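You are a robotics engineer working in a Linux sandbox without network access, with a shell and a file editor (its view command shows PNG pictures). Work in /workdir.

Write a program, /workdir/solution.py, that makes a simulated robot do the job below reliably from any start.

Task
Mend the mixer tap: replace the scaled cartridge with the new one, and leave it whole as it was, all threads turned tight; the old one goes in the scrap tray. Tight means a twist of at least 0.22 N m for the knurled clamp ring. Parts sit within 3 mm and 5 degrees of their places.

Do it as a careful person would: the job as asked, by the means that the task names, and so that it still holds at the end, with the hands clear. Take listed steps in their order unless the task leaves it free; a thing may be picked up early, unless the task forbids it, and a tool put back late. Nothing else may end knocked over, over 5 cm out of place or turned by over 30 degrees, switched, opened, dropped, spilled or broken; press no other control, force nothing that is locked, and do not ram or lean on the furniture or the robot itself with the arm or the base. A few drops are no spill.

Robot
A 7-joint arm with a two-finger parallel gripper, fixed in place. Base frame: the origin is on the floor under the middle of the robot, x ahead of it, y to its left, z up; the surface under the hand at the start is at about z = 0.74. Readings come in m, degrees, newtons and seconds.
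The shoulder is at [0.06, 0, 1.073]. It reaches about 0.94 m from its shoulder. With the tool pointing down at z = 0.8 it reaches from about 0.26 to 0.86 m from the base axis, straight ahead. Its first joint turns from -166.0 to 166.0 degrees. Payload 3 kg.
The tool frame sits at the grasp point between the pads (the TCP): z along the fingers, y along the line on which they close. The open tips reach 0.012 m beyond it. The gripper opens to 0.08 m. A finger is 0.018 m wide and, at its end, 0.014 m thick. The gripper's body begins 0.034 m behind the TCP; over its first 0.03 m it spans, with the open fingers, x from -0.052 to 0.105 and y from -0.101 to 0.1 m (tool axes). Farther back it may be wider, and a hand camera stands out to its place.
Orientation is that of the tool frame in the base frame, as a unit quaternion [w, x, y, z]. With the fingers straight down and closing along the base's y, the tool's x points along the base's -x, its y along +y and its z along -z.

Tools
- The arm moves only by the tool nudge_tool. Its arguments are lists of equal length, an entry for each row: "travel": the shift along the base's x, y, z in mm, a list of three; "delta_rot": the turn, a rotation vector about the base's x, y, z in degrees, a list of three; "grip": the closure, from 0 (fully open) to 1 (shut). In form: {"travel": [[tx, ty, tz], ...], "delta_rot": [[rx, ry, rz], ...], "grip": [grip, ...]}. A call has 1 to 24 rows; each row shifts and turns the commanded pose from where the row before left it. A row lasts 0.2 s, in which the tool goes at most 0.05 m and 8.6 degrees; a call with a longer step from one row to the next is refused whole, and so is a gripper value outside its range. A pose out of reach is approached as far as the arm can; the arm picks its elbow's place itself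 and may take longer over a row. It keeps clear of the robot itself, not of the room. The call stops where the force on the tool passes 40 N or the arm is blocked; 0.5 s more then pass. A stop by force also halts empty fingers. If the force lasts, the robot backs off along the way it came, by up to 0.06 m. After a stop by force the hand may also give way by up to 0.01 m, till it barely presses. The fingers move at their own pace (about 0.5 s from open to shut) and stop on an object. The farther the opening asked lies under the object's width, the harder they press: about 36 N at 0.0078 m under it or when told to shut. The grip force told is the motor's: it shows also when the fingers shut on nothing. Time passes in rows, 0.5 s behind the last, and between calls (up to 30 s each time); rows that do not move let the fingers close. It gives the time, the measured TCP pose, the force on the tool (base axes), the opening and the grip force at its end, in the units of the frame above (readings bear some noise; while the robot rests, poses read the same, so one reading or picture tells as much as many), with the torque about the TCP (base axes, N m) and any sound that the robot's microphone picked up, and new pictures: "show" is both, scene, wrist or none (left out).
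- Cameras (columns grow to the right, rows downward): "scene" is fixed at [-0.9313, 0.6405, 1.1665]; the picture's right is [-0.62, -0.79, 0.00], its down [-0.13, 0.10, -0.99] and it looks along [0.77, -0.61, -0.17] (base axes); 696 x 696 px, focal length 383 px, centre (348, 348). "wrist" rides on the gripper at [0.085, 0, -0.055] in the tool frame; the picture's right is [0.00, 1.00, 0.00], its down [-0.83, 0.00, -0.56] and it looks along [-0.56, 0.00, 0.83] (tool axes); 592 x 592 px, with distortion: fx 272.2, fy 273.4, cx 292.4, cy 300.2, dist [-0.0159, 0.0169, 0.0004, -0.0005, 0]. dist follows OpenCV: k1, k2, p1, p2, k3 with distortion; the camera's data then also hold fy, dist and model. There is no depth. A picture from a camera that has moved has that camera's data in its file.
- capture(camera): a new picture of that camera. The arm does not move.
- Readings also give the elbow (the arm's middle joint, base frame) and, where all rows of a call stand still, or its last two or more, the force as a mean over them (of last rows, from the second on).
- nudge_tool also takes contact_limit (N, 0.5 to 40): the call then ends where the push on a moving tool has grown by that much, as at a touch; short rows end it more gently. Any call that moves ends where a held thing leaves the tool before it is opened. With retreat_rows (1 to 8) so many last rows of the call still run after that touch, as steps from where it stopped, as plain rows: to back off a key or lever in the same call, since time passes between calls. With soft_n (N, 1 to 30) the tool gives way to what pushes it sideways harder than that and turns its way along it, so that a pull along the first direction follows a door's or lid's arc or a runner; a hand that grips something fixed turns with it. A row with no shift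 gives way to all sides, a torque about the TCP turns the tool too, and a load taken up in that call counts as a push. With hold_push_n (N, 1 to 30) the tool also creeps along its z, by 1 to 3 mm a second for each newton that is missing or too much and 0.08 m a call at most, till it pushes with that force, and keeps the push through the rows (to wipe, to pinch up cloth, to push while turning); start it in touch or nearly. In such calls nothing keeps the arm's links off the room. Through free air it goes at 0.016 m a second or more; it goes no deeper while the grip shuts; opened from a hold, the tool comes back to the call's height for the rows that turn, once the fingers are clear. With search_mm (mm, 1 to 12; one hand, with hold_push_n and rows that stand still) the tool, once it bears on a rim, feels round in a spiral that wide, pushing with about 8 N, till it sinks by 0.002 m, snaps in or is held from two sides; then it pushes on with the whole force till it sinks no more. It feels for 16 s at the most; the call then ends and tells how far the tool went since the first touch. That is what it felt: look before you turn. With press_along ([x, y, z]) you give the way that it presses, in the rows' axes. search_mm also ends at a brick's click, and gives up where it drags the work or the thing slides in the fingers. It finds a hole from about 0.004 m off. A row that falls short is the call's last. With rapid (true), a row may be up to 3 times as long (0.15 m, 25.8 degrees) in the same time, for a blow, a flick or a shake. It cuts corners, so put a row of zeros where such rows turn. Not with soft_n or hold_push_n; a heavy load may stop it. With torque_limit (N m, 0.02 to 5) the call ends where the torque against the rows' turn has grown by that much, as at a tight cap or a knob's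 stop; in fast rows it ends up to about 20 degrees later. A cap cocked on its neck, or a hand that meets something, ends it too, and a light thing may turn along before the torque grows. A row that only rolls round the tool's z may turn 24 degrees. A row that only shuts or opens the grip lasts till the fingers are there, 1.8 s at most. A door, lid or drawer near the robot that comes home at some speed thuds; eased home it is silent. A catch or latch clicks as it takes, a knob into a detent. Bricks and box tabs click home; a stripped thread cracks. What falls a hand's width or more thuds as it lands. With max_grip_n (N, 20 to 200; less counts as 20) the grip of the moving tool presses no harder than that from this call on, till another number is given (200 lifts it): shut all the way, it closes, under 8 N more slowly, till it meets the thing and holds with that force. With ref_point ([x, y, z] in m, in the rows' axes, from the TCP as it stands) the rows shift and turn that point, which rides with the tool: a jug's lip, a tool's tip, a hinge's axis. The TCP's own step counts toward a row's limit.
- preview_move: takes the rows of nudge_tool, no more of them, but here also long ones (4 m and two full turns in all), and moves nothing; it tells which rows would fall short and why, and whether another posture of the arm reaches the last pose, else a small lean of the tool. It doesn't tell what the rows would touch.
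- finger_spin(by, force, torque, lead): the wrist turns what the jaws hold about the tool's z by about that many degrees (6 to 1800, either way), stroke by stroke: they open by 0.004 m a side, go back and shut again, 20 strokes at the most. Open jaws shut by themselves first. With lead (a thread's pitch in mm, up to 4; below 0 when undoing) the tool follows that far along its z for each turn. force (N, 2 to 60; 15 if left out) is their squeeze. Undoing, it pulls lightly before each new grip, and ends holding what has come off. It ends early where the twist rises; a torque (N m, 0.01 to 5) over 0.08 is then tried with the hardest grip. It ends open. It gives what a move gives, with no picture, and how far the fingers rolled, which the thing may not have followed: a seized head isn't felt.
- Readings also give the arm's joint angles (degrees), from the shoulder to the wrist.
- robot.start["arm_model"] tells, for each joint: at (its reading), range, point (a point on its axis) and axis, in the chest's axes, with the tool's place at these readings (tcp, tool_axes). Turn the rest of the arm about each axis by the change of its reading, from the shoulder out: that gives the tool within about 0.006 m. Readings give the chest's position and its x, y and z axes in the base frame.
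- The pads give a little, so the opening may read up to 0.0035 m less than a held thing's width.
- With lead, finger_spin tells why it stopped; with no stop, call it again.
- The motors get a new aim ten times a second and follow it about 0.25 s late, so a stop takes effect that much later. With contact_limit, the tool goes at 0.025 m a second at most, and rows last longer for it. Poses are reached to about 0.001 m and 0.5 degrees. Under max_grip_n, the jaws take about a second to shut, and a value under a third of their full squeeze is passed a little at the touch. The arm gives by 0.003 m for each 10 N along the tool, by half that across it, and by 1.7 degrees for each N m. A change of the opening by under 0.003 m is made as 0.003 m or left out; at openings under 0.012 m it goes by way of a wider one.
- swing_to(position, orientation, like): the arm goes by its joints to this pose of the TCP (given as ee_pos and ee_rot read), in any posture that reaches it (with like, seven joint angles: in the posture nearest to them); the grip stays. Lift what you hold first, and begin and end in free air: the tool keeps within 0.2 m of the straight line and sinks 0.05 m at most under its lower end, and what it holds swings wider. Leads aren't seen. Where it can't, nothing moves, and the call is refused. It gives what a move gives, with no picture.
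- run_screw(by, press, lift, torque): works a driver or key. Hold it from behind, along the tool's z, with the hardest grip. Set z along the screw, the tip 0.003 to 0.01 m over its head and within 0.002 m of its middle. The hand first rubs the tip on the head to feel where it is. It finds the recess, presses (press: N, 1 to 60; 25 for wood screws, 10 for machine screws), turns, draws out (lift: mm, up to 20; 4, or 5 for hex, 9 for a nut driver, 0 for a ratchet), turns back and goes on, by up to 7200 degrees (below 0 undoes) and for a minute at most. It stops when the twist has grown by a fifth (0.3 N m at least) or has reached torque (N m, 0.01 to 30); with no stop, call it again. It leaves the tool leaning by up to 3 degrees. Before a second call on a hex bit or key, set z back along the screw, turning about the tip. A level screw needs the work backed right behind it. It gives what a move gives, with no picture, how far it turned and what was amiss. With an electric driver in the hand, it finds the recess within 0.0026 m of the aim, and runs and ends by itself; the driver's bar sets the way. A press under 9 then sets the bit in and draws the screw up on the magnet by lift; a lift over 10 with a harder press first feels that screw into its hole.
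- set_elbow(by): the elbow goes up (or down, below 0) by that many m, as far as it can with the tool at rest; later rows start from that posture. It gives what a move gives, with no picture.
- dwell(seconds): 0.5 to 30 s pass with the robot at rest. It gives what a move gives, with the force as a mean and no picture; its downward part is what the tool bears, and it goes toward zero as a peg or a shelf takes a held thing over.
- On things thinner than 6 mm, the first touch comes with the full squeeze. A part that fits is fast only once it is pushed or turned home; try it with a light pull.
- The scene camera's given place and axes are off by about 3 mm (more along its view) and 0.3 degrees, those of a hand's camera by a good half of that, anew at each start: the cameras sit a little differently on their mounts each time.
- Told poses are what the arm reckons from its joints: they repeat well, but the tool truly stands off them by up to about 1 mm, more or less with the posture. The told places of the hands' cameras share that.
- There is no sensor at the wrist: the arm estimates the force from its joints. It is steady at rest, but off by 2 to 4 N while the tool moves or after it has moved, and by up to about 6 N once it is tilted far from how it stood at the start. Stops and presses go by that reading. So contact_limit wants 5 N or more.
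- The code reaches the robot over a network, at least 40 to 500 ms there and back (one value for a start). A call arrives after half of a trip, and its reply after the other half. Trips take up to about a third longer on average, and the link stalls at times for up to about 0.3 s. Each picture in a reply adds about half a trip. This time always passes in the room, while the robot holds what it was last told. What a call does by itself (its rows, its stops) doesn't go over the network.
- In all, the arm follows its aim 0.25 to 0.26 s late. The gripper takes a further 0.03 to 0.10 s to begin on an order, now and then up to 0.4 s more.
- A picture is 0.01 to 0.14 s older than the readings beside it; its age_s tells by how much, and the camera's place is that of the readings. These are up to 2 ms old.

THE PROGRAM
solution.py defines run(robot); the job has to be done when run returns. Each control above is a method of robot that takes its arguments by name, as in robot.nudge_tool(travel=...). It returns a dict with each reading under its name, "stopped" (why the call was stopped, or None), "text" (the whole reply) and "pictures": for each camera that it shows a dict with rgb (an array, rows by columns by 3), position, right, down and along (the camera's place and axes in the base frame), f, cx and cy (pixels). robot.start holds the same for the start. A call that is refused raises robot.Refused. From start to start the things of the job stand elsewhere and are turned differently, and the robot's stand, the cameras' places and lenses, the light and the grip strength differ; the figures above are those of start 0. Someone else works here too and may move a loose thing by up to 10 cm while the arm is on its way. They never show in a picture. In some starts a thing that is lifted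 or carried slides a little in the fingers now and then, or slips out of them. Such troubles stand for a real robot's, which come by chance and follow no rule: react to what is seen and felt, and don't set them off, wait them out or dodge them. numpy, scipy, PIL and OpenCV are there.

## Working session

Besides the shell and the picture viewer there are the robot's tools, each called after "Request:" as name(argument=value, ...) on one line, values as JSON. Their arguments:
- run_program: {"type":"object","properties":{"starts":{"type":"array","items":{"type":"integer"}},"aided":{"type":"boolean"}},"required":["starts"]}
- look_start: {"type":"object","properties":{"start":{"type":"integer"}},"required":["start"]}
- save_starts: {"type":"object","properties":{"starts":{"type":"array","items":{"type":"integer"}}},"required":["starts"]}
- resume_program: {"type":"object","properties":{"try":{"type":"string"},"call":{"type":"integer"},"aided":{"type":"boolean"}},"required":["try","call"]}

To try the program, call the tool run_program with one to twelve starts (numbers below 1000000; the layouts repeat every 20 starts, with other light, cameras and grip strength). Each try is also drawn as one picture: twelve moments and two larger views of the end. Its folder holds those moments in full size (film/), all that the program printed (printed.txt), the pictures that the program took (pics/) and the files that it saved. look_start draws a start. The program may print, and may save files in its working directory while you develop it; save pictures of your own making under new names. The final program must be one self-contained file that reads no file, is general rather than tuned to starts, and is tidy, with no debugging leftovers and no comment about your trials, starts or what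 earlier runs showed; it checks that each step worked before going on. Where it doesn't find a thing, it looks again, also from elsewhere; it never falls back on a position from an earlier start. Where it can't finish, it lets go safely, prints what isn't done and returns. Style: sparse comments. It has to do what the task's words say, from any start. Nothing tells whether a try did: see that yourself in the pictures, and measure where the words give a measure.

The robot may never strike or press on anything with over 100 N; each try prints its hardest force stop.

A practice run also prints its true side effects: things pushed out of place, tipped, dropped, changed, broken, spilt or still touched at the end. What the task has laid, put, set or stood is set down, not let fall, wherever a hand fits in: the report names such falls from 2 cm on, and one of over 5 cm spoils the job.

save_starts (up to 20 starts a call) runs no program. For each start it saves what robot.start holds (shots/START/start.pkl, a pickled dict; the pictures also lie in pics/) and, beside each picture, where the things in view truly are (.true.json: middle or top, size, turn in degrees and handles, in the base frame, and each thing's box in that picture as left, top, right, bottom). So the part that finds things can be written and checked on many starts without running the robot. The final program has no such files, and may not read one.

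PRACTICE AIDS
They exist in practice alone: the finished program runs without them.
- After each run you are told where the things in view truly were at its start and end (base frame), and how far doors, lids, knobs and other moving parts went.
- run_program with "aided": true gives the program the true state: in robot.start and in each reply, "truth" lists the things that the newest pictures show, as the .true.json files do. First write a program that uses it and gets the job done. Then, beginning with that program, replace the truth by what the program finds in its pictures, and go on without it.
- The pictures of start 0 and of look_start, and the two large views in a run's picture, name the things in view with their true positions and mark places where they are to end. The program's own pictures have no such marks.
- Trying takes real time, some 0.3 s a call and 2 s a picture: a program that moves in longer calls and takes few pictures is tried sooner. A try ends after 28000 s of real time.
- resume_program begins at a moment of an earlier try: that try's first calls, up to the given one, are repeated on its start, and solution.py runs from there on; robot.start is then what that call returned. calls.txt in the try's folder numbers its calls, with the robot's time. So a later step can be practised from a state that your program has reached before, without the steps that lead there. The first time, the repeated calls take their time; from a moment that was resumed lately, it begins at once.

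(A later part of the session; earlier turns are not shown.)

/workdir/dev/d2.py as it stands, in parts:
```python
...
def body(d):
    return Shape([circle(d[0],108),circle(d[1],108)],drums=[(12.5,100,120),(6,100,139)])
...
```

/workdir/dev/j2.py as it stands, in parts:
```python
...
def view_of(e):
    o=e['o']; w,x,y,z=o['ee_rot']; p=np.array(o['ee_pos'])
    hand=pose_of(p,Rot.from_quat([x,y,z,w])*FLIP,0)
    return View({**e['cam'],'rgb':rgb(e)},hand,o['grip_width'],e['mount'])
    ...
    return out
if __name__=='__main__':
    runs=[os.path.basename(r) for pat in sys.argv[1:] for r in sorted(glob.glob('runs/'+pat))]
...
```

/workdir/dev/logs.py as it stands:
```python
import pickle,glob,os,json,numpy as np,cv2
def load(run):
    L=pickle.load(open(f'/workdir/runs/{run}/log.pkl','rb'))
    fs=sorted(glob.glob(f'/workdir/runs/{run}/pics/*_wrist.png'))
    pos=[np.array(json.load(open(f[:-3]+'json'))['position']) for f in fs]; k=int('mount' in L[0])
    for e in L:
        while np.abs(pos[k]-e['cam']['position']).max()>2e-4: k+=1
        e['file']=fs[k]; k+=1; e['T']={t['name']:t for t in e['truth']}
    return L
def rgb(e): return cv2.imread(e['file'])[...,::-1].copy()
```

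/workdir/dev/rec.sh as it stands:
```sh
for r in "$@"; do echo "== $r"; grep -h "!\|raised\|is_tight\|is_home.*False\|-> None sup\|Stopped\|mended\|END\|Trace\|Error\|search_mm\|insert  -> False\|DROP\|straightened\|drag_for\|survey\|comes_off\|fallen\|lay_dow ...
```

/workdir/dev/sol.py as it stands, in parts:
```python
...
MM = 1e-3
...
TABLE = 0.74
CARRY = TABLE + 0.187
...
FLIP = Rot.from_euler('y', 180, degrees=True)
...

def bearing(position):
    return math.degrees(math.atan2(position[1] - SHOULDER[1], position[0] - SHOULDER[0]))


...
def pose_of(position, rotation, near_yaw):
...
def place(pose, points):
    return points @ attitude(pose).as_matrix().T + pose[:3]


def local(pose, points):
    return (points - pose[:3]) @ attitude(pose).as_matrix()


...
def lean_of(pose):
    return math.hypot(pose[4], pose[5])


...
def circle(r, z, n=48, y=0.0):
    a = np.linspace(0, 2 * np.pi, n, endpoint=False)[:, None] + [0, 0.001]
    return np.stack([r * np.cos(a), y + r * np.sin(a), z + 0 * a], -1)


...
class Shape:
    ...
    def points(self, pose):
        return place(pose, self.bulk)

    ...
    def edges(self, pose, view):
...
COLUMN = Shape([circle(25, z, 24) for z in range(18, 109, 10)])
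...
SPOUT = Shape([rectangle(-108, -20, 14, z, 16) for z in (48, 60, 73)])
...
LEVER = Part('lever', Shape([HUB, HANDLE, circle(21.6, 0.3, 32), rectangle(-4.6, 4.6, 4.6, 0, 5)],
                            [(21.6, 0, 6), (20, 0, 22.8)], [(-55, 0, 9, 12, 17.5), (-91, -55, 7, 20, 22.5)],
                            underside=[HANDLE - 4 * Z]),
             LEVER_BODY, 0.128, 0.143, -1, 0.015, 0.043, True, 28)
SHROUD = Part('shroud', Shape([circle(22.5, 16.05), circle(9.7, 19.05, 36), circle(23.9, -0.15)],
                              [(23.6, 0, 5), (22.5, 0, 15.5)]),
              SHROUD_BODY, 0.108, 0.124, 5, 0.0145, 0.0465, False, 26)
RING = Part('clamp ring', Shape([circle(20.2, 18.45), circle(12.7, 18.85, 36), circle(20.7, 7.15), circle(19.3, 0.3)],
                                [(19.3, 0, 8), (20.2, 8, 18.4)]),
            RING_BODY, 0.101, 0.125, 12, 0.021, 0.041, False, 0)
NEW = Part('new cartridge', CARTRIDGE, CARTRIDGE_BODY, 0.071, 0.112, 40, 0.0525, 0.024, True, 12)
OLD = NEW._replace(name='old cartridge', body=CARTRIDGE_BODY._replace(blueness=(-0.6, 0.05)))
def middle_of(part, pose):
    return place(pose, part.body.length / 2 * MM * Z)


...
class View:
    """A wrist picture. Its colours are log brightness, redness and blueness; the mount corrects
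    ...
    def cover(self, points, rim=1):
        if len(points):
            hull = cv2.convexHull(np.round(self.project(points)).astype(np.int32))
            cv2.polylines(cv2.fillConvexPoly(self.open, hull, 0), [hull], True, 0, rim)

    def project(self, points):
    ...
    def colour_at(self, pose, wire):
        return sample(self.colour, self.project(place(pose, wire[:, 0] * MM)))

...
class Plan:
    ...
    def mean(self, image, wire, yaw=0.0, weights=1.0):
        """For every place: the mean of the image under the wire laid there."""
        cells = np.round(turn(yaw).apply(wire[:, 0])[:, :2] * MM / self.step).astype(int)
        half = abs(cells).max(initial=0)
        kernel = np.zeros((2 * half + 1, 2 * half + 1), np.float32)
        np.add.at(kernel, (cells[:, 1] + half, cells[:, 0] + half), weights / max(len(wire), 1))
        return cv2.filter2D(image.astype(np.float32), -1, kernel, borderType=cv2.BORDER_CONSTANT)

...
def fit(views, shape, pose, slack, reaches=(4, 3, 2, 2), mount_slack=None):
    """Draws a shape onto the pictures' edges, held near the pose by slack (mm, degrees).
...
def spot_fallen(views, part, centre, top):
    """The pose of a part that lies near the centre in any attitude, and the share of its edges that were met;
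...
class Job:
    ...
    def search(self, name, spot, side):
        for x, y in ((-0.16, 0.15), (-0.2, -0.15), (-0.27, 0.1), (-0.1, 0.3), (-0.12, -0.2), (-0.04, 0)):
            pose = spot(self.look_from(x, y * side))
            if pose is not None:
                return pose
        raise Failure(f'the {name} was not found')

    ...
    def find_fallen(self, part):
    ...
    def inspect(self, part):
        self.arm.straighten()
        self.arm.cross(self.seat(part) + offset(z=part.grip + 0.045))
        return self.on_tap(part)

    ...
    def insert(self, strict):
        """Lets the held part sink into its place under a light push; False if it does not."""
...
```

View /workdir/pics/j3.png

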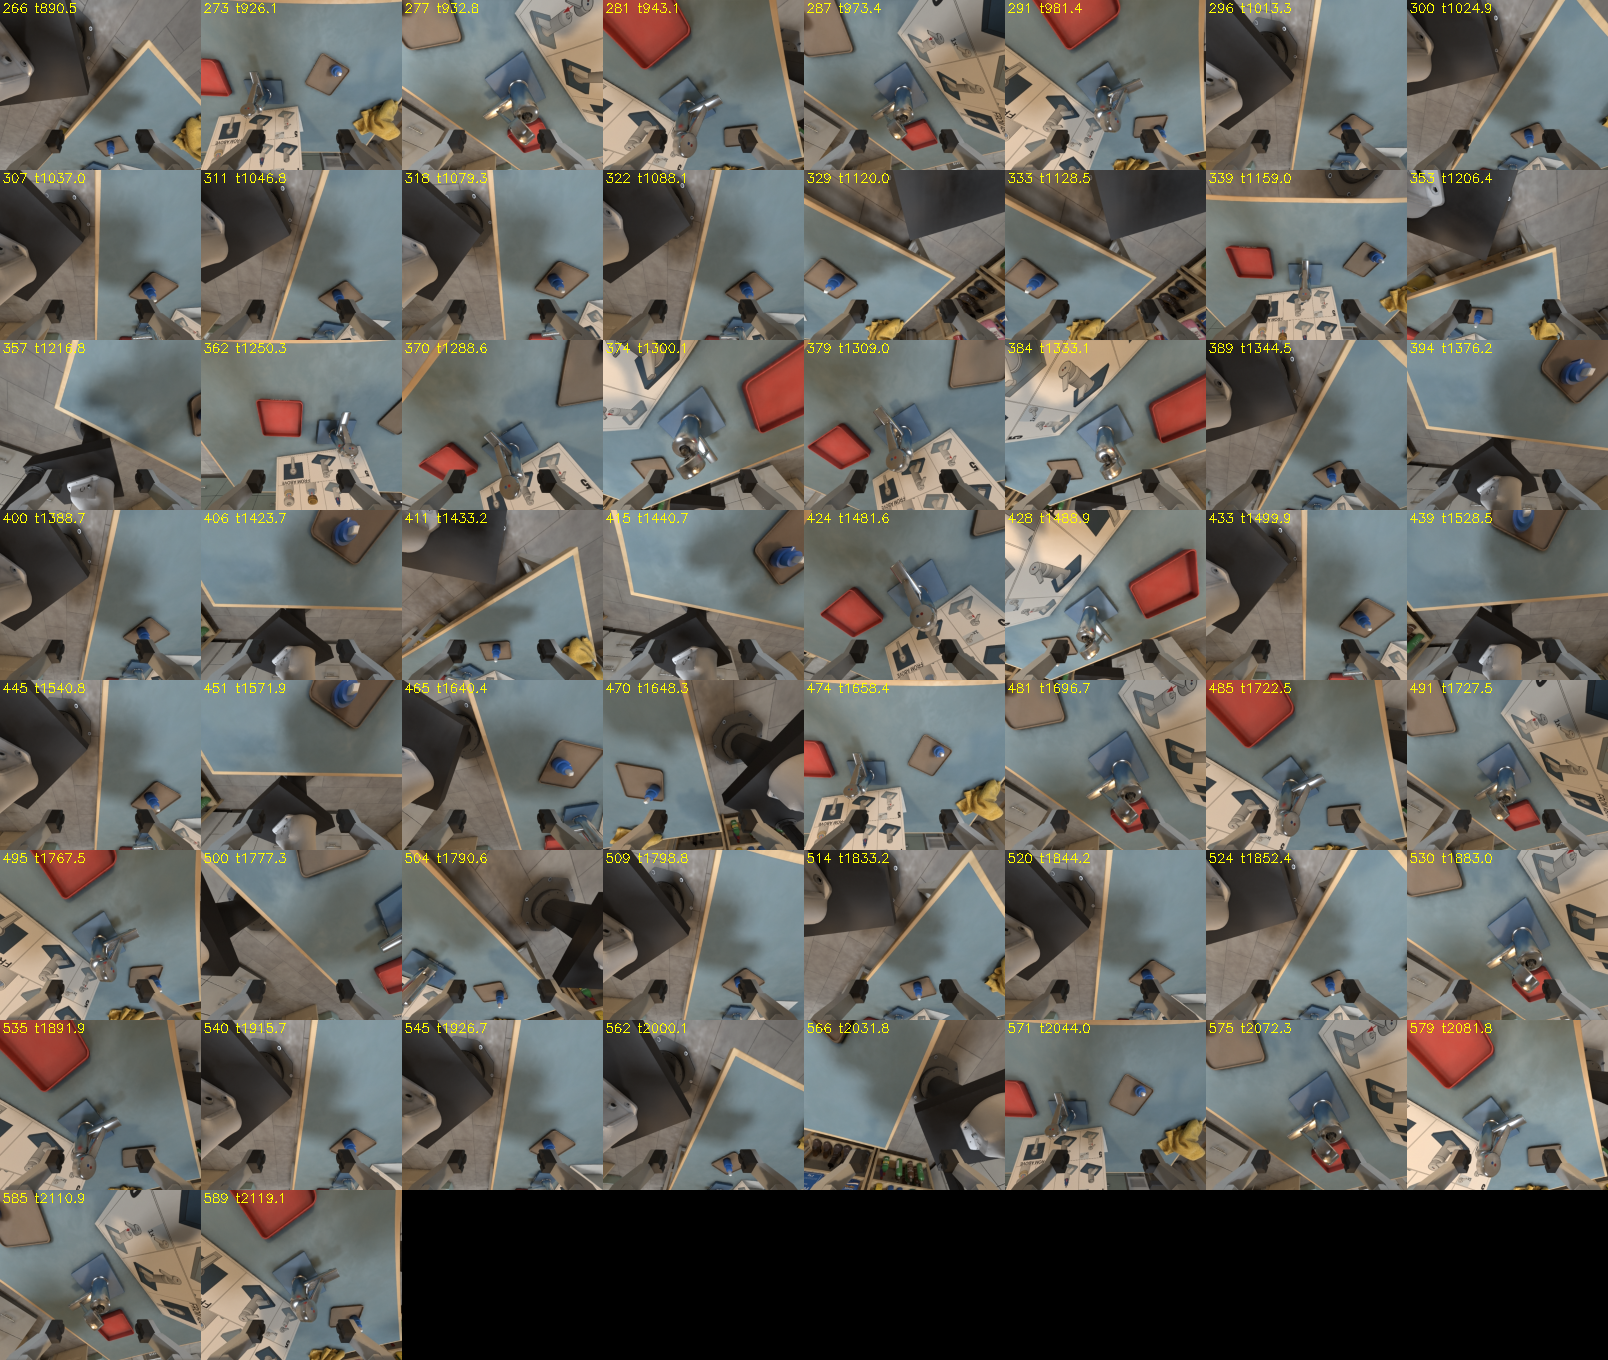

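```bash
cd /workdir && sed -n 40,56p runs/039_start66/calls.txt; sh dev/rec.sh 040_start67 040_start60 | cut -c1-200; cat > /tmp/body.py <<'E'
j.first_views = FIRST(j)
j.fitted = [OLD, RING, SHROUD]
off = j.inspect(LEVER)
j.find_fallen(LEVER)
E
python3 - <<'E'
import cv2,numpy as np
ims=[cv2.imread(f'/workdir/runs/039_start66/pics/{n:03d}_wrist.png')[60:500,80:520] for n in (42,53,62,64,67,69)]
cv2.imwrite('/workdir/pics/j1.png',np.vstack([np.hstack(ims[:3]),np.hstack(ims[3:])]))
E
```

```text
40 80.7 s nudge_tool
41 82.8 s nudge_tool
42 83.6 s nudge_tool
43 85.9 s nudge_tool
44 86.7 s nudge_tool
45 89.1 s nudge_tool
46 89.9 s nudge_tool
47 94.2 s nudge_tool
48 95.0 s nudge_tool
49 98.3 s nudge_tool
50 99.1 s nudge_tool
51 102.4 s nudge_tool
52 103.2 s nudge_tool
53 106.5 s nudge_tool
54 107.3 s nudge_tool
55 126.9 s nudge_tool
56 130.6 s nudge_tool
== 040_start67
  72.5   ! stopped in row 7: the held thing left the tool; the commanded pose is  None  [515.8 262.5 864.8 y72.2 0.4 0.2] [1.1, -1.6, 3.1]
  72.5   set_down raised Lost() w 0.0
  72.5  park raised Lost() w 0.0
  82.7  on_tap lever -> None sup 0.14 #16 tap [615.4 284.5 740.5 y45.0 0.0 0.0]
 111.1   survey lever at [-120   55   15] -> [-99  66  13] lean 174 sup 0.62 #22 TRUE [-129   49   11] tilt 177
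 131.8    grasp_fallen lever [498.7 261.9 765.0 y287.2 174.5 -1.5] list0 -> ([496.3 262.1 765.4 y718.2 -6.6 -28.0] 0.0430) 
 147.0    shut_on 0.0430 -> None w 0.0436 gf 32.2 J [-12.3, 37.5, 42.0, 132.6, -104.6, 39.8, 118.1] hand [496.4 261.8 766.6 y-1.8 -6.7 -28.1] lean 29 F [1.1, 0.6, 1.0]
 150.4    measure_fallen  -> None [-3.1 -1.5 3.0 y113.7 12.1 -147.8]sup 0.63 #24 lean 171 TRUE [-139   65   44] tilt 177
 150.4    take_fallen lever [496.3 262.1 765.4 y718.2 -6.6 -28.0] 0.0430 -> None held [-3.1 -1.5 3.0 y113.7 12.1 -147.8] #24
 158.0    ! stopped in row 15: the held thing left the tool; the commanded pose is None  [405.4 225.1 792.4 y94.7 -42.8 -20.9] [1.2, -0.3, 2.5]
 158.0    lay_down raised Lost() w 0.0
 187.3   survey lever at [-99  66  13] -> [-183   45   12] lean 174 sup 0.67 #28 TRUE [-167   13   11] tilt 177
 207.7    grasp_fallen lever [453.5 187.0 764.9 y-7.8 40.2 169.5] list1 -> ([451.3 190.9 768.3 y113.6 -53.3 -29.2] 0.0430) 
 225.0    shut_on 0.0430 -> None w 0.0406 gf 33.1 J [-70.6, -62.1, 124.7, 136.2, -5.5, 36.5, -50.6] hand [450.9 191.3 768.5 y113.6 -53.6 -29.1] lean 61 F [1.4, 3.1, 2.5]
 228.4    measure_fallen  -> None [-1.4 0.9 -5.8 y-224.7 -0.6 120.8]sup 0.76 #30 lean 176 TRUE [-158   46   30] tilt 177
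 228.4    take_fallen lever [451.3 190.9 768.3 y113.6 -53.3 -29.2] 0.0430 -> None held [-1.4 0.9 -5.8 y-224.7 -0.6 120.8] #30
 240.3    measure_fallen  -> None [0.3 0.4 -6.2 y-224.2 -1.2 120.7]sup 0.74 #31 lean 90 TRUE [-179 -108   49] tilt 93
 244.9    ! stopped in row 9: the force on the tool changed by as much as was aske None  [543.5 49.7 793.3 y120.0 36.2 -2.8] [-0.2, -0.8, 1.6]
 244.9    lay_down view -> None J [-136.8, -34.6, 134.2, 131.8, 82.2, 60.7, -185.1] hand [543.5 49.7 793.3 y120.0 36.2 -2.8] lean 36 F [-0.2, -0.8, 1.6] part lean 90 low 3.0
 263.7   straightened [-121.9, -7.7, 114.5, 136.4, 53.8, 57.5, -164.5] -> [3.1, -15.4, 0.2, 128.1, 0.0, 67.3, 0.0] 
 282.8   survey lever at [-210 -101   48] -> [-220  -61   66] lean 56 sup 0.31 #35 TRUE [-161  -93   11] tilt 177
 327.5   survey lever at [-170  -90   15] -> [-194  -80   12] lean 175 sup 0.64 #41 TRUE [-161  -93   11] tilt 177
 347.9    grasp_fallen lever [533.7 90.4 764.6 y396.7 -88.2 151.4] list0 -> ([534.4 87.7 769.7 y835.2 32.4 9.6] 0.0430) 
 364.6    shut_on 0.0430 -> None w 0.0403 gf 32.6 J [1.0, 29.0, 2.3, 129.1, 49.9, 42.6, -155.5] hand [535.2 87.8 770.5 y114.9 31.9 9.6] lean 33 F [-0.6, -0.4, 2.5]
 368.1    measure_fallen  -> None [-2.3 0.4 -3.4 y84.7 -7.1 -145.7]sup 0.71 #43 lean 177 TRUE [-172 -111   44] tilt 177
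 368.1    take_fallen lever [534.4 87.7 769.7 y835.2 32.4 9.6] 0.0430 -> None held [-2.3 0.4 -3.4 y84.7 -7.1 -145.7] #43
 379.4    measure_fallen  -> None [-2.4 0.2 -6.3 y84.5 -7.4 -144.2]sup 0.72 #44 lean 89 TRUE [-179   83   40] tilt 91
 383.6    ! stopped in row 9: the force on the tool changed by as much as was aske None  [387.6 222.9 766.1 y115.0 -47.7 -26.8] [1.0, 0.7, 3.5]
 383.6    lay_down view -> None J [87.5, 35.1, -33.3, 138.3, -41.7, 47.4, -21.8] hand [387.6 222.9 766.1 y115.0 -47.7 -26.8] lean 55 F [1.0, 0.7, 3.5] part lean 90 low 2.8
 414.3   survey lever at [-211  100   24] -> [-204  101   21] lean 89 sup 0.61 #48 TRUE [-172   88   16] tilt 90
 437.5    grasp_fallen lever [394.4 221.8 761.7 y203.2 79.3 41.4] list0 -> ([394.8 221.9 766.6 y477.0 9.1 9.6] 0.0430) 
 450.6    shut_on 0.0430 -> None w 0.0406 gf 32.0 J [133.8, -50.1, -120.5, 144.9, -67.4, 34.7, -46.0] hand [395.2 221.3 766.8 y117.0 8.9 9.6] lean 13 F [0.8, 0.9, 1.8]
 454.1    measure_fallen  -> None [-0.5 0.8 -4.5 y90.4 0.5 -78.4]sup 0.88 #50 lean 91 TRUE [-170   79   55] tilt 90
 454.1    take_fallen lever [394.8 221.9 766.6 y477.0 9.1 9.6] 0.0430 -> None held [-0.5 0.8 -4.5 y90.4 0.5 -78.4] #50
 467.7    measure_fallen  -> None [-1.5 -0.7 -4.8 y90.6 0.8 -77.9]sup 0.76 #51 lean 26 TRUE [-223   15   46] tilt 26
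 472.1    lay_down view -> None J [127.4, -54.5, -129.6, 131.5, 5.4, 38.9, 54.1] hand [485.8 141.8 754.9 y-65.2 46.8 21.7] lean 52 F [-0.4, 0.4, 2.7] part lean 26 low 3.8
 487.7   straightened [100.4, -32.1, -99.3, 133.6, 18.0, 62.3, 59.2] -> [14.4, -15.4, 0.0, 128.1, 0.3, 67.2, 0.0] 
 506.7   survey lever at [-190    0   23] -> [-192    0   12] lean 1 sup 0.71 #55 TRUE [-217   23   14] tilt 0
 618.4   comes_off  -> False 
 636.0   comes_off  -> False 
 652.1   comes_off  -> True 
 783.2   press 10 4 search_mm=3 -> None F [-0.3, -0.4, 9.5] [1.5 -0.1 69.8 y1.2 -0.5 -0.9]
 839.3   ! stopped in row 4: it sank and bears again, or is held from two sides;  None  [616.1 284.3 866.9 y45.3 -0.5 0.3] [3.6, 1.6, 0.0]
 839.3   press 10 4 search_mm=3 -> None F [3.6, 1.6, 0.0] [-0.0 -0.0 105.2 y-0.2 0.1 -0.8]
 921.5   ! stopped in row 16: the torque grew by the amount asked; the commanded  None  [616.7 283.6 862.2 y19.7 0.2 -0.4] [0.3, -1.1, 2.6]
 924.8   is_tight -0.0500 -> True [0.5, 0.65, 0.51]
The tap is mended.
END t=1044 pics=118
== 040_start60
 179.1   comes_off  -> False 
 196.2   comes_off  -> False 
 212.5   comes_off  -> True 
 464.6   ! stopped in row 19: the torque grew by the amount asked; the commanded  None  [649.4 319.0 861.5 y8.1 0.0 -0.1] [-2.0, 0.6, 0.9]
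 473.4   is_tight 0.0700 -> True [0.48, 0.64, 0.49, 0.29, 0.3, 0.17, 0.04, 0.27]
The tap is mended.
END t=586 pics=77
```

View /workdir/pics/j1.png

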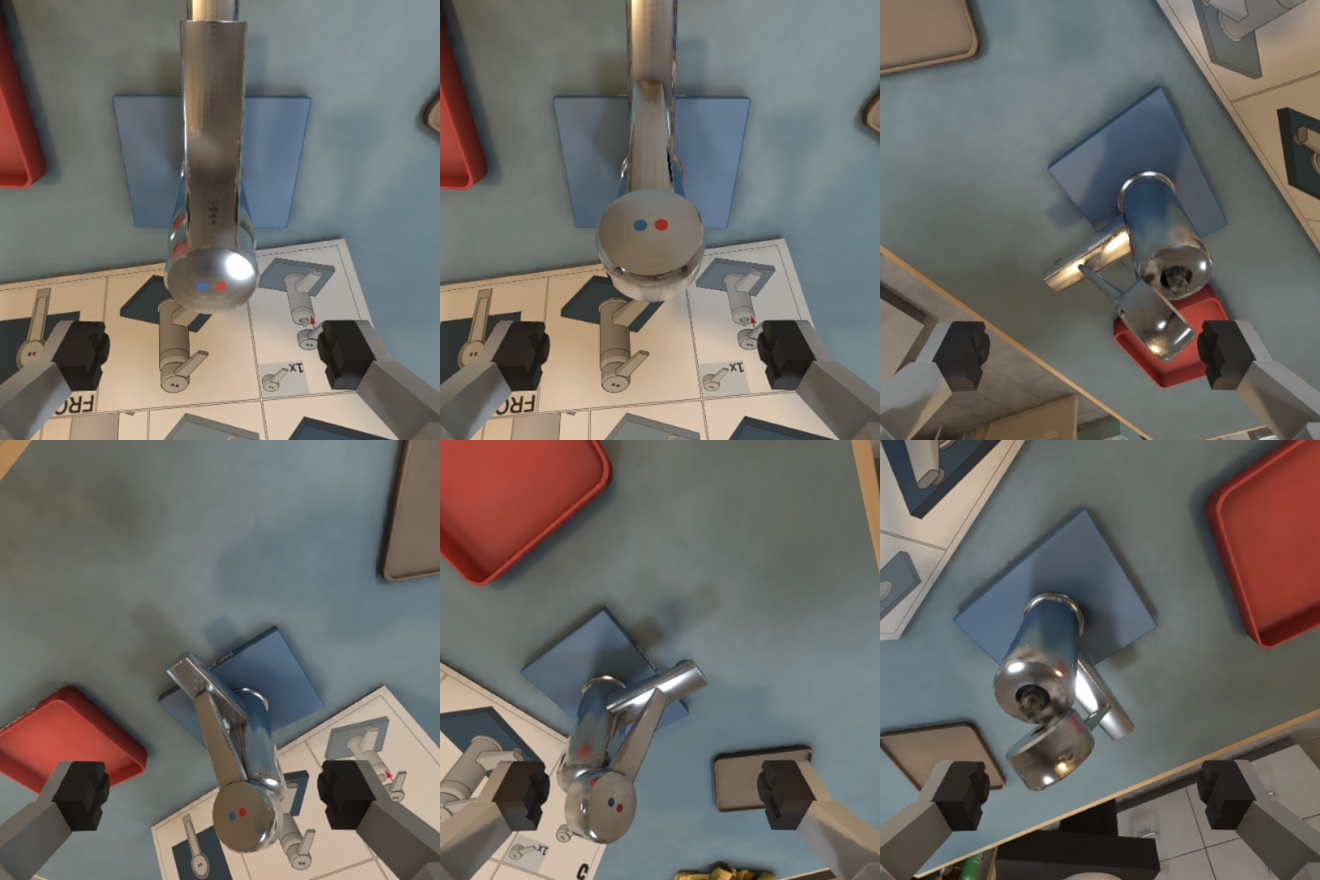

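```bash
cd /workdir && cat > dev/j4.py <<'E'
import sys,glob,os,json; sys.path.insert(0,'dev')
from logs import *
import sol as S
from sol import *
E=load('040_start66')[13]; mount,tap=E['mount'],E['tap']
def V(n,run='039_start66'):
    f=f'runs/{run}/pics/{n:03d}_wrist'; c=json.load(open(f+'.json')); c['rgb']=cv2.imread(f+'.png')[...,::-1].copy()
    A=np.array([c['right'],c['down'],c['along']]); a=math.atan2(0.5646,0.8253)
    T=np.array([[0,1,0],[-math.cos(a),0,-math.sin(a)],[-math.sin(a),0,math.cos(a)]])
    R=Rot.from_matrix(A.T@T); p=np.array(c['position'])-R.apply([0.085,0,-0.055])
    return View(c,pose_of(p,R*FLIP,0),0.08,mount)
def centre_of(vs):
    ps=np.array([place(v.hand,0.06*X) for v in vs]); return ps.mean(0)
def surv(ns,centre,part=LEVER):
    vs=[V(n) for n in ns]
    for v in vs:
        for solid in (COLUMN,SPOUT):
            pts=solid.points(tap); v.cover(pts[pts[:,2]>centre[2]+0.02])
    q,s=spot_fallen(vs,part,centre,place(tap,0.127*Z)); return vs,q,s
def draw(vs,q,part=LEVER):
    ims=[]
    for v in vs:
        im=cv2.resize(v.picture['rgb'][...,::-1],None,fx=1.5,fy=1.5)
        if q is not None:
            for u in v.project(place(q,part.shape.edges(q,v)[:,0])): cv2.circle(im,tuple(np.round(u*1.5+0.25).astype(int).tolist()),1,(0,0,255),-1)
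        ims.append(im[200:680,230:650])
    return np.hstack(ims)
if __name__=='__main__':
    rows=[]
    for ns in ((62,64,67,69),(73,76,78,81),(85,87,89,93),(108,110,113,117),(132,134,136,139),(160,162,164,166)):
        c=centre_of([V(n) for n in ns]); c[2]=c[2]-0.1 if c[2]>CARRY+0.012 and ns[0] not in (85,108) else TABLE+0.015
        vs,q,s=surv(ns,c); print(ns,np.round(local(tap,c)*1000),'->',q is not None and (np.round(local(tap,middle_of(LEVER,q))*1000),round(lean_of(q))),round(s,2)); rows.append(draw(vs,q))
    cv2.imwrite('pics/j1.png',np.vstack([rows[0],rows[3],rows[4]]))
E
python3 dev/j4.py
```

```text
(62, 64, 67, 69) [-60.   1.  14.] -> False 0.0
(73, 76, 78, 81) [ -0.   1. 126.] -> (array([-21.,   0., 148.]), 65) 0.66
(85, 87, 89, 93) [-270.  379.   14.] -> (array([-294.,  439.,   25.]), 63) 0.26
(108, 110, 113, 117) [-272.  349.   14.] -> (array([-288.,  396.,   27.]), 96) 0.41
(132, 134, 136, 139) [-41.  -2.  14.] -> (array([-27., -68.,  28.]), 66) 0.1
(160, 162, 164, 166) [-50.  33.  14.] -> (array([-44.,  55.,  10.]), 18) 0.2
```

View /workdir/pics/j1.png

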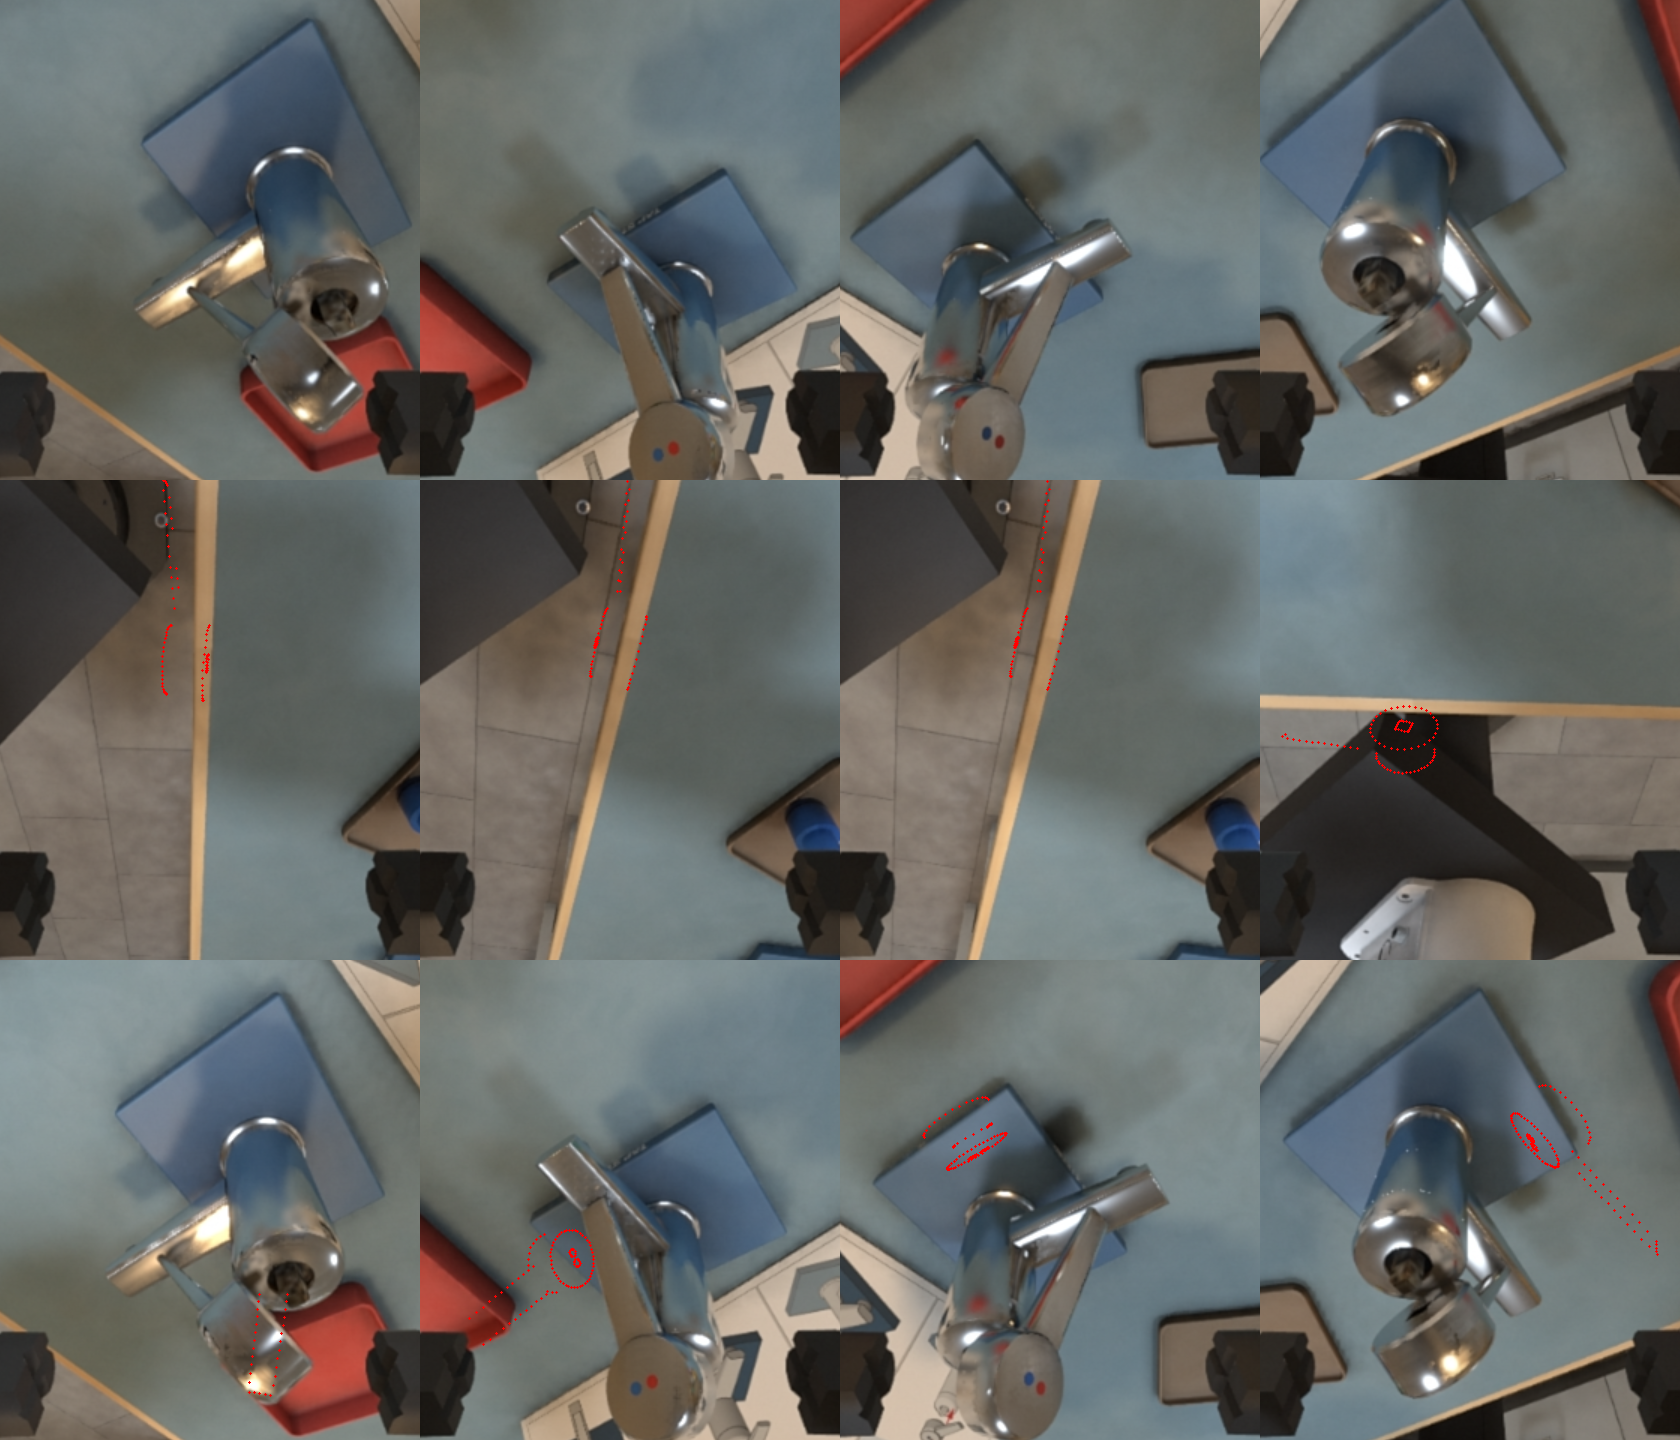

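```bash
cd /workdir && cat > dev/j5.py <<'E'
from j4 import *
vs=[V(n) for n in (73,76,78,81)]
for ns in ((73,76,78,81),(183,185,187,189),(287,289,291,293)):
    for dz in (0.123,0.125,0.127,0.135,0.142):
        try: vs,q,s=surv(ns,place(tap,dz*Z))
        except Exception as x: print(ns,x); break
        print(ns,dz,q is not None and (np.round(local(tap,middle_of(LEVER,q))*1000),round(lean_of(q))),round(s,2), q is not None and [round(float(np.median(v.colour_at(q,circle(16,10))[:,2])),2) for v in vs])
for n in (85,87,89,93,108,110,113,117): print(n,np.round(V(n).hand,3))
E
PYTHONPATH=dev python3 dev/j5.py; python3 - <<'E'
import re,glob,numpy as np
R=[]
for f in sorted(glob.glob('/workdir/runs/0[234]*/printed.txt')):
    for l in open(f):
        m=re.search(r'survey (.*) at \[(.*?)\] -> \[(.*?)\] lean (\d+) sup ([\d.]+) #(\d+) TRUE \[(.*?)\] tilt (\d+)',l)
        if m:
            p,t=(np.array(m[i].split(),float) for i in (3,7)); d=np.linalg.norm(p-t); ok=(abs(d-35)<9 if m[1]=='lever' else d<8) and abs(int(m[4])-int(m[8]))<15
            R.append((m[1],float(m[5]),ok,f.split('/')[3],int(m[6]),round(d),m[4],m[8]))
for name in sorted({r[0] for r in R}):
    print(name,'true:',sorted(r[1] for r in R if r[0]==name and r[2])[:14],'n',sum(r[0]==name and r[2] for r in R))
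    print('   false:',[r[1:2]+r[3:] for r in sorted((r for r in R if r[0]==name and not r[2]),key=lambda r:-r[1])[:7]])
E
```

```text
clamp ring true: [0.59, 0.63, 0.64, 0.64, 0.64, 0.65, 0.66, 0.67, 0.68, 0.69, 0.69, 0.69, 0.7, 0.71] n 79
   false: []
lever true: [0.5, 0.51, 0.52, 0.52, 0.52, 0.52, 0.52, 0.52, 0.53, 0.53, 0.54, 0.54, 0.54, 0.54] n 103
   false: [(0.5, '025_start31', 38, 1067, '137', '177'), (0.42, '025_start31', 26, 1137, '169', '177'), (0.4, '024_start20', 79, 288, '176', '88'), (0.4, '024_start20', 117, 36, '24', '177'), (0.39, '024_start20', 45, 242, '174', '88'), (0.34, '024_start20', 56, 36, '20', '177'), (0.34, '036_start25', 133, 80, '87', '90')]
new cartridge true: [0.62, 0.62, 0.62, 0.63, 0.64, 0.65, 0.65, 0.65, 0.65, 0.66, 0.66, 0.66, 0.67, 0.67] n 32
   false: [(0.38, '022_start21', 88, 39, '94', '90'), (0.34, '023_start23', 63, 38, '44', '114')]
old cartridge true: [0.52, 0.54, 0.54, 0.55, 0.56, 0.56, 0.56, 0.56, 0.57, 0.58, 0.58, 0.58, 0.58, 0.59] n 56
   false: [(0.49, '023_start32', 86, 103, '2', '0'), (0.41, '025_start24', 44, 17, '163', '0'), (0.36, '025_start24', 48, 85, '32', '0'), (0.35, '023_start30', 54, 30, '153', '90'), (0.29, '023_start32', 47, 212, '151', '45'), (0.29, '025_start24', 52, 26, '95', '0'), (0.19, '025_start25', 39, 485, '148', '46')]
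shroud true: [0.39, 0.4, 0.41, 0.43, 0.44, 0.44, 0.45, 0.45, 0.45, 0.46, 0.49, 0.49, 0.5, 0.54] n 99
   false: [(0.5, '023_start22', 93, 994, '97', '180'), (0.47, '023_start33', 186, 58, '106', '90'), (0.42, '023_start33', 121, 189, '78', '180'), (0.41, '029_start26', 97, 11, '43', '180'), (0.38, '023_start33', 147, 230, '64', '90'), (0.38, '029_start31', 125, 977, '80', '180'), (0.37, '023_start25', 53, 12, '56', '180')]Traceback (most recent call last):
  File "/workdir/dev/j5.py", line 1, in <module>
    from j4 import *
  File "/workdir/dev/j4.py", line 2, in <module>
    from logs import *
  File "/workdir/dev/logs.py", line 1, in <module>
    import pickle,glob,os,json,numpy as np,cv2
ModuleNotFoundError: No module named 'cv2'
```

```bash
cd /workdir && python3 dev/j5.py
```

```text
(73, 76, 78, 81) 0.123 (array([-24.,   1., 147.]), 100) 0.28 [-0.14, -0.18, -0.08, -0.1]
(73, 76, 78, 81) 0.125 (array([-23.,  -1., 150.]), 94) 0.28 [-0.16, -0.17, -0.08, -0.12]
(73, 76, 78, 81) 0.127 (array([-21.,   0., 148.]), 65) 0.66 [-0.15, -0.16, -0.07, -0.11]
(73, 76, 78, 81) 0.135 (array([-21.,   0., 148.]), 65) 0.66 [-0.15, -0.16, -0.07, -0.11]
(73, 76, 78, 81) 0.142 (array([-21.,   0., 148.]), 65) 0.66 [-0.15, -0.16, -0.07, -0.11]
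(183, 185, 187, 189) 0.123 (array([-22.,  -5., 148.]), 97) 0.32 [-0.15, -0.16, -0.07, -0.13]
(183, 185, 187, 189) 0.125 (array([-19.,  -2., 149.]), 80) 0.3 [-0.16, -0.15, -0.08, -0.11]
(183, 185, 187, 189) 0.127 (array([-16.,  -1., 148.]), 110) 0.42 [-0.16, -0.15, -0.06, -0.11]
(183, 185, 187, 189) 0.135 (array([-18.,  -2., 148.]), 67) 0.66 [-0.15, -0.15, -0.07, -0.11]
(183, 185, 187, 189) 0.142 (array([-18.,  -2., 148.]), 66) 0.66 [-0.15, -0.15, -0.07, -0.11]
(287, 289, 291, 293) 0.123 (array([-22.,  -5., 148.]), 100) 0.32 [-0.16, -0.16, -0.07, -0.13]
(287, 289, 291, 293) 0.125 (array([-22.,  -5., 148.]), 103) 0.33 [-0.12, -0.16, -0.07, -0.16]
(287, 289, 291, 293) 0.127 (array([-18.,  -2., 148.]), 66) 0.67 [-0.16, -0.15, -0.07, -0.11]
(287, 289, 291, 293) 0.135 (array([-18.,  -2., 148.]), 66) 0.67 [-0.16, -0.15, -0.07, -0.11]
(287, 289, 291, 293) 0.142 (array([-18.,  -2., 148.]), 66) 0.67 [-0.16, -0.15, -0.07, -0.11]
85 [  0.174   0.253   0.936 -36.878   0.049   0.407]
87 [  0.176   0.237   0.937 -19.623   0.064   0.28 ]
89 [  0.176   0.237   0.937 -19.106   0.074   0.258]
93 [   0.258    0.267    0.937 -127.042   -0.183   -0.141]
108 [  0.2     0.237   0.937 -43.115   0.336   0.319]
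110 [  0.2     0.226   0.937 -32.142   0.347   0.381]
113 [  0.2     0.226   0.937 -32.143   0.347   0.379]
117 [ 2.86000e-01  2.42000e-01  9.37000e-01 -1.32987e+02  7.00000e-02
  1.47000e-01]
```

```bash
cd /workdir && cat > dev/j6.py <<'E'
import sys,glob,os,re; sys.path.insert(0,'dev')
from j2 import view_of
from logs import *
from sol import *
import j4
from multiprocessing import Pool
P={p.name:p for p in (LEVER,SHROUD,RING,OLD,NEW)}
def per(vs,part,q):
    sh=part.shape if part is LEVER else part.body.core
    return sorted(round(fit([v],sh,q,(0.01,)*6,(2,))[1],2) for v in vs if len(sh.edges(q,v))>=25)
def job(t):
    run,name,c,n,ok,sup=t; part=P[name]
    if run=='039_start66':
        vs=[j4.V(k) for k in n]; tap=j4.tap; centre=j4.centre_of(vs); centre[2]=TABLE+0.015
    else:
        L=load(run); vs=[view_of(e) for e in L[n-4:n]]; tap=L[n-1]['tap']; centre=place(tap,c*MM)
    for v in vs:
        for solid in (COLUMN,SPOUT):
            pts=solid.points(tap); v.cover(pts[pts[:,2]>centre[2]+0.02])
    q,s=spot_fallen(vs,part,centre,place(tap,0.108*Z))
    r=(name,ok,sup,round(s,2),q is not None and per(vs,part,q),run,n); print(*r,flush=True); return r
if __name__=='__main__':
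    T=[('039_start66','lever',0,n,False,0) for n in ((108,110,113,117),(121,123,125,128),(193,195,197,200),(204,206,208,211),(215,217,219,221),(225,227,230,233))]
    for f in sorted(glob.glob('/workdir/runs/0[234]*/printed.txt')):
        for l in open(f):
            m=re.search(r'survey (.*) at \[(.*?)\] -> \[(.*?)\] lean (\d+) sup ([\d.]+) #(\d+) TRUE \[(.*?)\] tilt (\d+)',l)
            if m:
                p,t=(np.array(m[i].split(),float) for i in (3,7)); d=np.linalg.norm(p-t); ok=(abs(d-35)<9 if m[1]=='lever' else d<8) and abs(int(m[4])-int(m[8]))<15
                s=float(m[5])
                if (ok and s<0.545) or (not ok and s>0.37): T.append((f.split('/')[3],m[1],np.array(m[2].split(),float),int(m[6]),bool(ok),s))
    print(len(T)); cv2.setNumThreads(1)
    Pool(2).map(job,T,1)
E
timeout 570 python3 dev/j6.py > /tmp/j6.txt 2>&1; sort /tmp/j6.txt
```

```text
52
lever False 0 0.23 [0.11, 0.23, 0.24, 0.31] 039_start66 (121, 123, 125, 128)
lever False 0 0.28 [0.1, 0.15, 0.39, 0.4] 039_start66 (193, 195, 197, 200)
lever False 0 0.35 [0.16, 0.23, 0.38, 0.57] 039_start66 (215, 217, 219, 221)
lever False 0 0.41 [0.1, 0.14, 0.59, 0.6] 039_start66 (108, 110, 113, 117)
lever False 0 0.45 [0.22, 0.47, 0.55, 0.56] 039_start66 (204, 206, 208, 211)
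lever False 0 0.54 [0.13, 0.66, 0.67, 0.68] 039_start66 (225, 227, 230, 233)
lever False 0.39 0.39 [0.32, 0.4, 0.41, 0.41] 024_start20 45
lever False 0.4 0.4 [0.36, 0.36, 0.4, 0.48] 024_start20 117
lever False 0.4 0.4 [0.37, 0.38, 0.4, 0.44] 024_start20 79
lever False 0.42 0.42 [0.38, 0.39, 0.42, 0.48] 025_start31 26
lever False 0.5 0.0 False 025_start31 38
lever True 0.5 0.5 [0.35, 0.4, 0.57, 0.64] 025_start21 36
lever True 0.51 0.52 [0.37, 0.57, 0.58, 0.58] 024_start20 104
lever True 0.52 0.51 [0.42, 0.5, 0.55, 0.61] 024_start20 69
lever True 0.52 0.52 [0.4, 0.48, 0.63, 0.65] 024_start20 75
lever True 0.52 0.52 [0.4, 0.56, 0.56, 0.61] 029_start32 176
lever True 0.52 0.52 [0.43, 0.5, 0.53, 0.64] 024_start20 35
lever True 0.52 0.52 [0.45, 0.51, 0.53, 0.56] 025_start21 29
lever True 0.52 0.52 [0.45, 0.53, 0.54, 0.61] 024_start20 41
lever True 0.53 0.53 [0.47, 0.51, 0.58, 0.58] 024_start20 110
lever True 0.53 0.54 [0.37, 0.56, 0.59, 0.65] 026_start28 62
lever True 0.54 0.52 [0.31, 0.55, 0.55, 0.67] 029_start26 29
lever True 0.54 0.54 [0.45, 0.48, 0.6, 0.64] 024_start20 83
lever True 0.54 0.54 [0.45, 0.52, 0.57, 0.59] 022_start21 34
lever True 0.54 0.54 [0.5, 0.53, 0.54, 0.6] 024_start20 130
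new cartridge False 0.38 0.38 [0.35, 0.38, 0.41, 0.41] 022_start21 88
old cartridge False 0.41 0.65 [0.6, 0.61, 0.66, 0.71] 025_start24 44
old cartridge False 0.49 0.0 False 023_start32 86
old cartridge True 0.52 0.52 [0.46, 0.52, 0.54, 0.56] 023_start30 66
old cartridge True 0.54 0.54 [0.43, 0.53, 0.56, 0.64] 023_start30 49
old cartridge True 0.54 0.54 [0.48, 0.54, 0.56, 0.59] 023_start30 43
shroud False 0.38 0.37 [0.17, 0.31, 0.45, 0.55] 023_start33 147
shroud False 0.38 0.38 [0.27, 0.27, 0.3, 0.67] 029_start31 125
shroud False 0.41 0.39 [0.36, 0.38, 0.39, 0.46] 029_start26 97
shroud False 0.42 0.24 [0.1, 0.15, 0.19, 0.53] 023_start33 121
shroud False 0.47 0.44 [0.37, 0.43, 0.46, 0.49] 023_start33 186
shroud False 0.5 0.44 [0.19, 0.36, 0.61, 0.63] 023_start22 93
shroud True 0.39 0.44 [0.39, 0.4, 0.42, 0.54] 023_start33 172
shroud True 0.4 0.43 [0.35, 0.4, 0.47, 0.49] 023_start33 52
shroud True 0.41 0.41 [0.33, 0.4, 0.41, 0.48] 023_start33 46
shroud True 0.43 0.42 [0.35, 0.4, 0.43, 0.51] 023_start33 178
shroud True 0.44 0.45 [0.4, 0.43, 0.44, 0.53] 023_start33 221
shroud True 0.44 0.46 [0.38, 0.45, 0.48, 0.53] 023_start33 60
shroud True 0.45 0.46 [0.42, 0.44, 0.46, 0.5] 023_start33 213
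shroud True 0.45 0.47 [0.36, 0.45, 0.48, 0.56] 023_start33 194
shroud True 0.45 0.47 [0.39, 0.46, 0.5, 0.52] 023_start33 205
shroud True 0.46 0.46 [0.46, 0.46, 0.47, 0.47] 023_start33 133
shroud True 0.49 0.45 [0.3, 0.44, 0.46, 0.56] 026_start9 34
shroud True 0.49 0.6 [0.51, 0.63, 0.66, 0.76] 023_start25 65
shroud True 0.5 0.49 [0.44, 0.48, 0.5, 0.54] 029_start29 164
shroud True 0.54 0.54 [0.47, 0.54, 0.56, 0.58] 029_start27 175
shroud True 0.54 0.54 [0.51, 0.52, 0.54, 0.63] 029_start26 152
```

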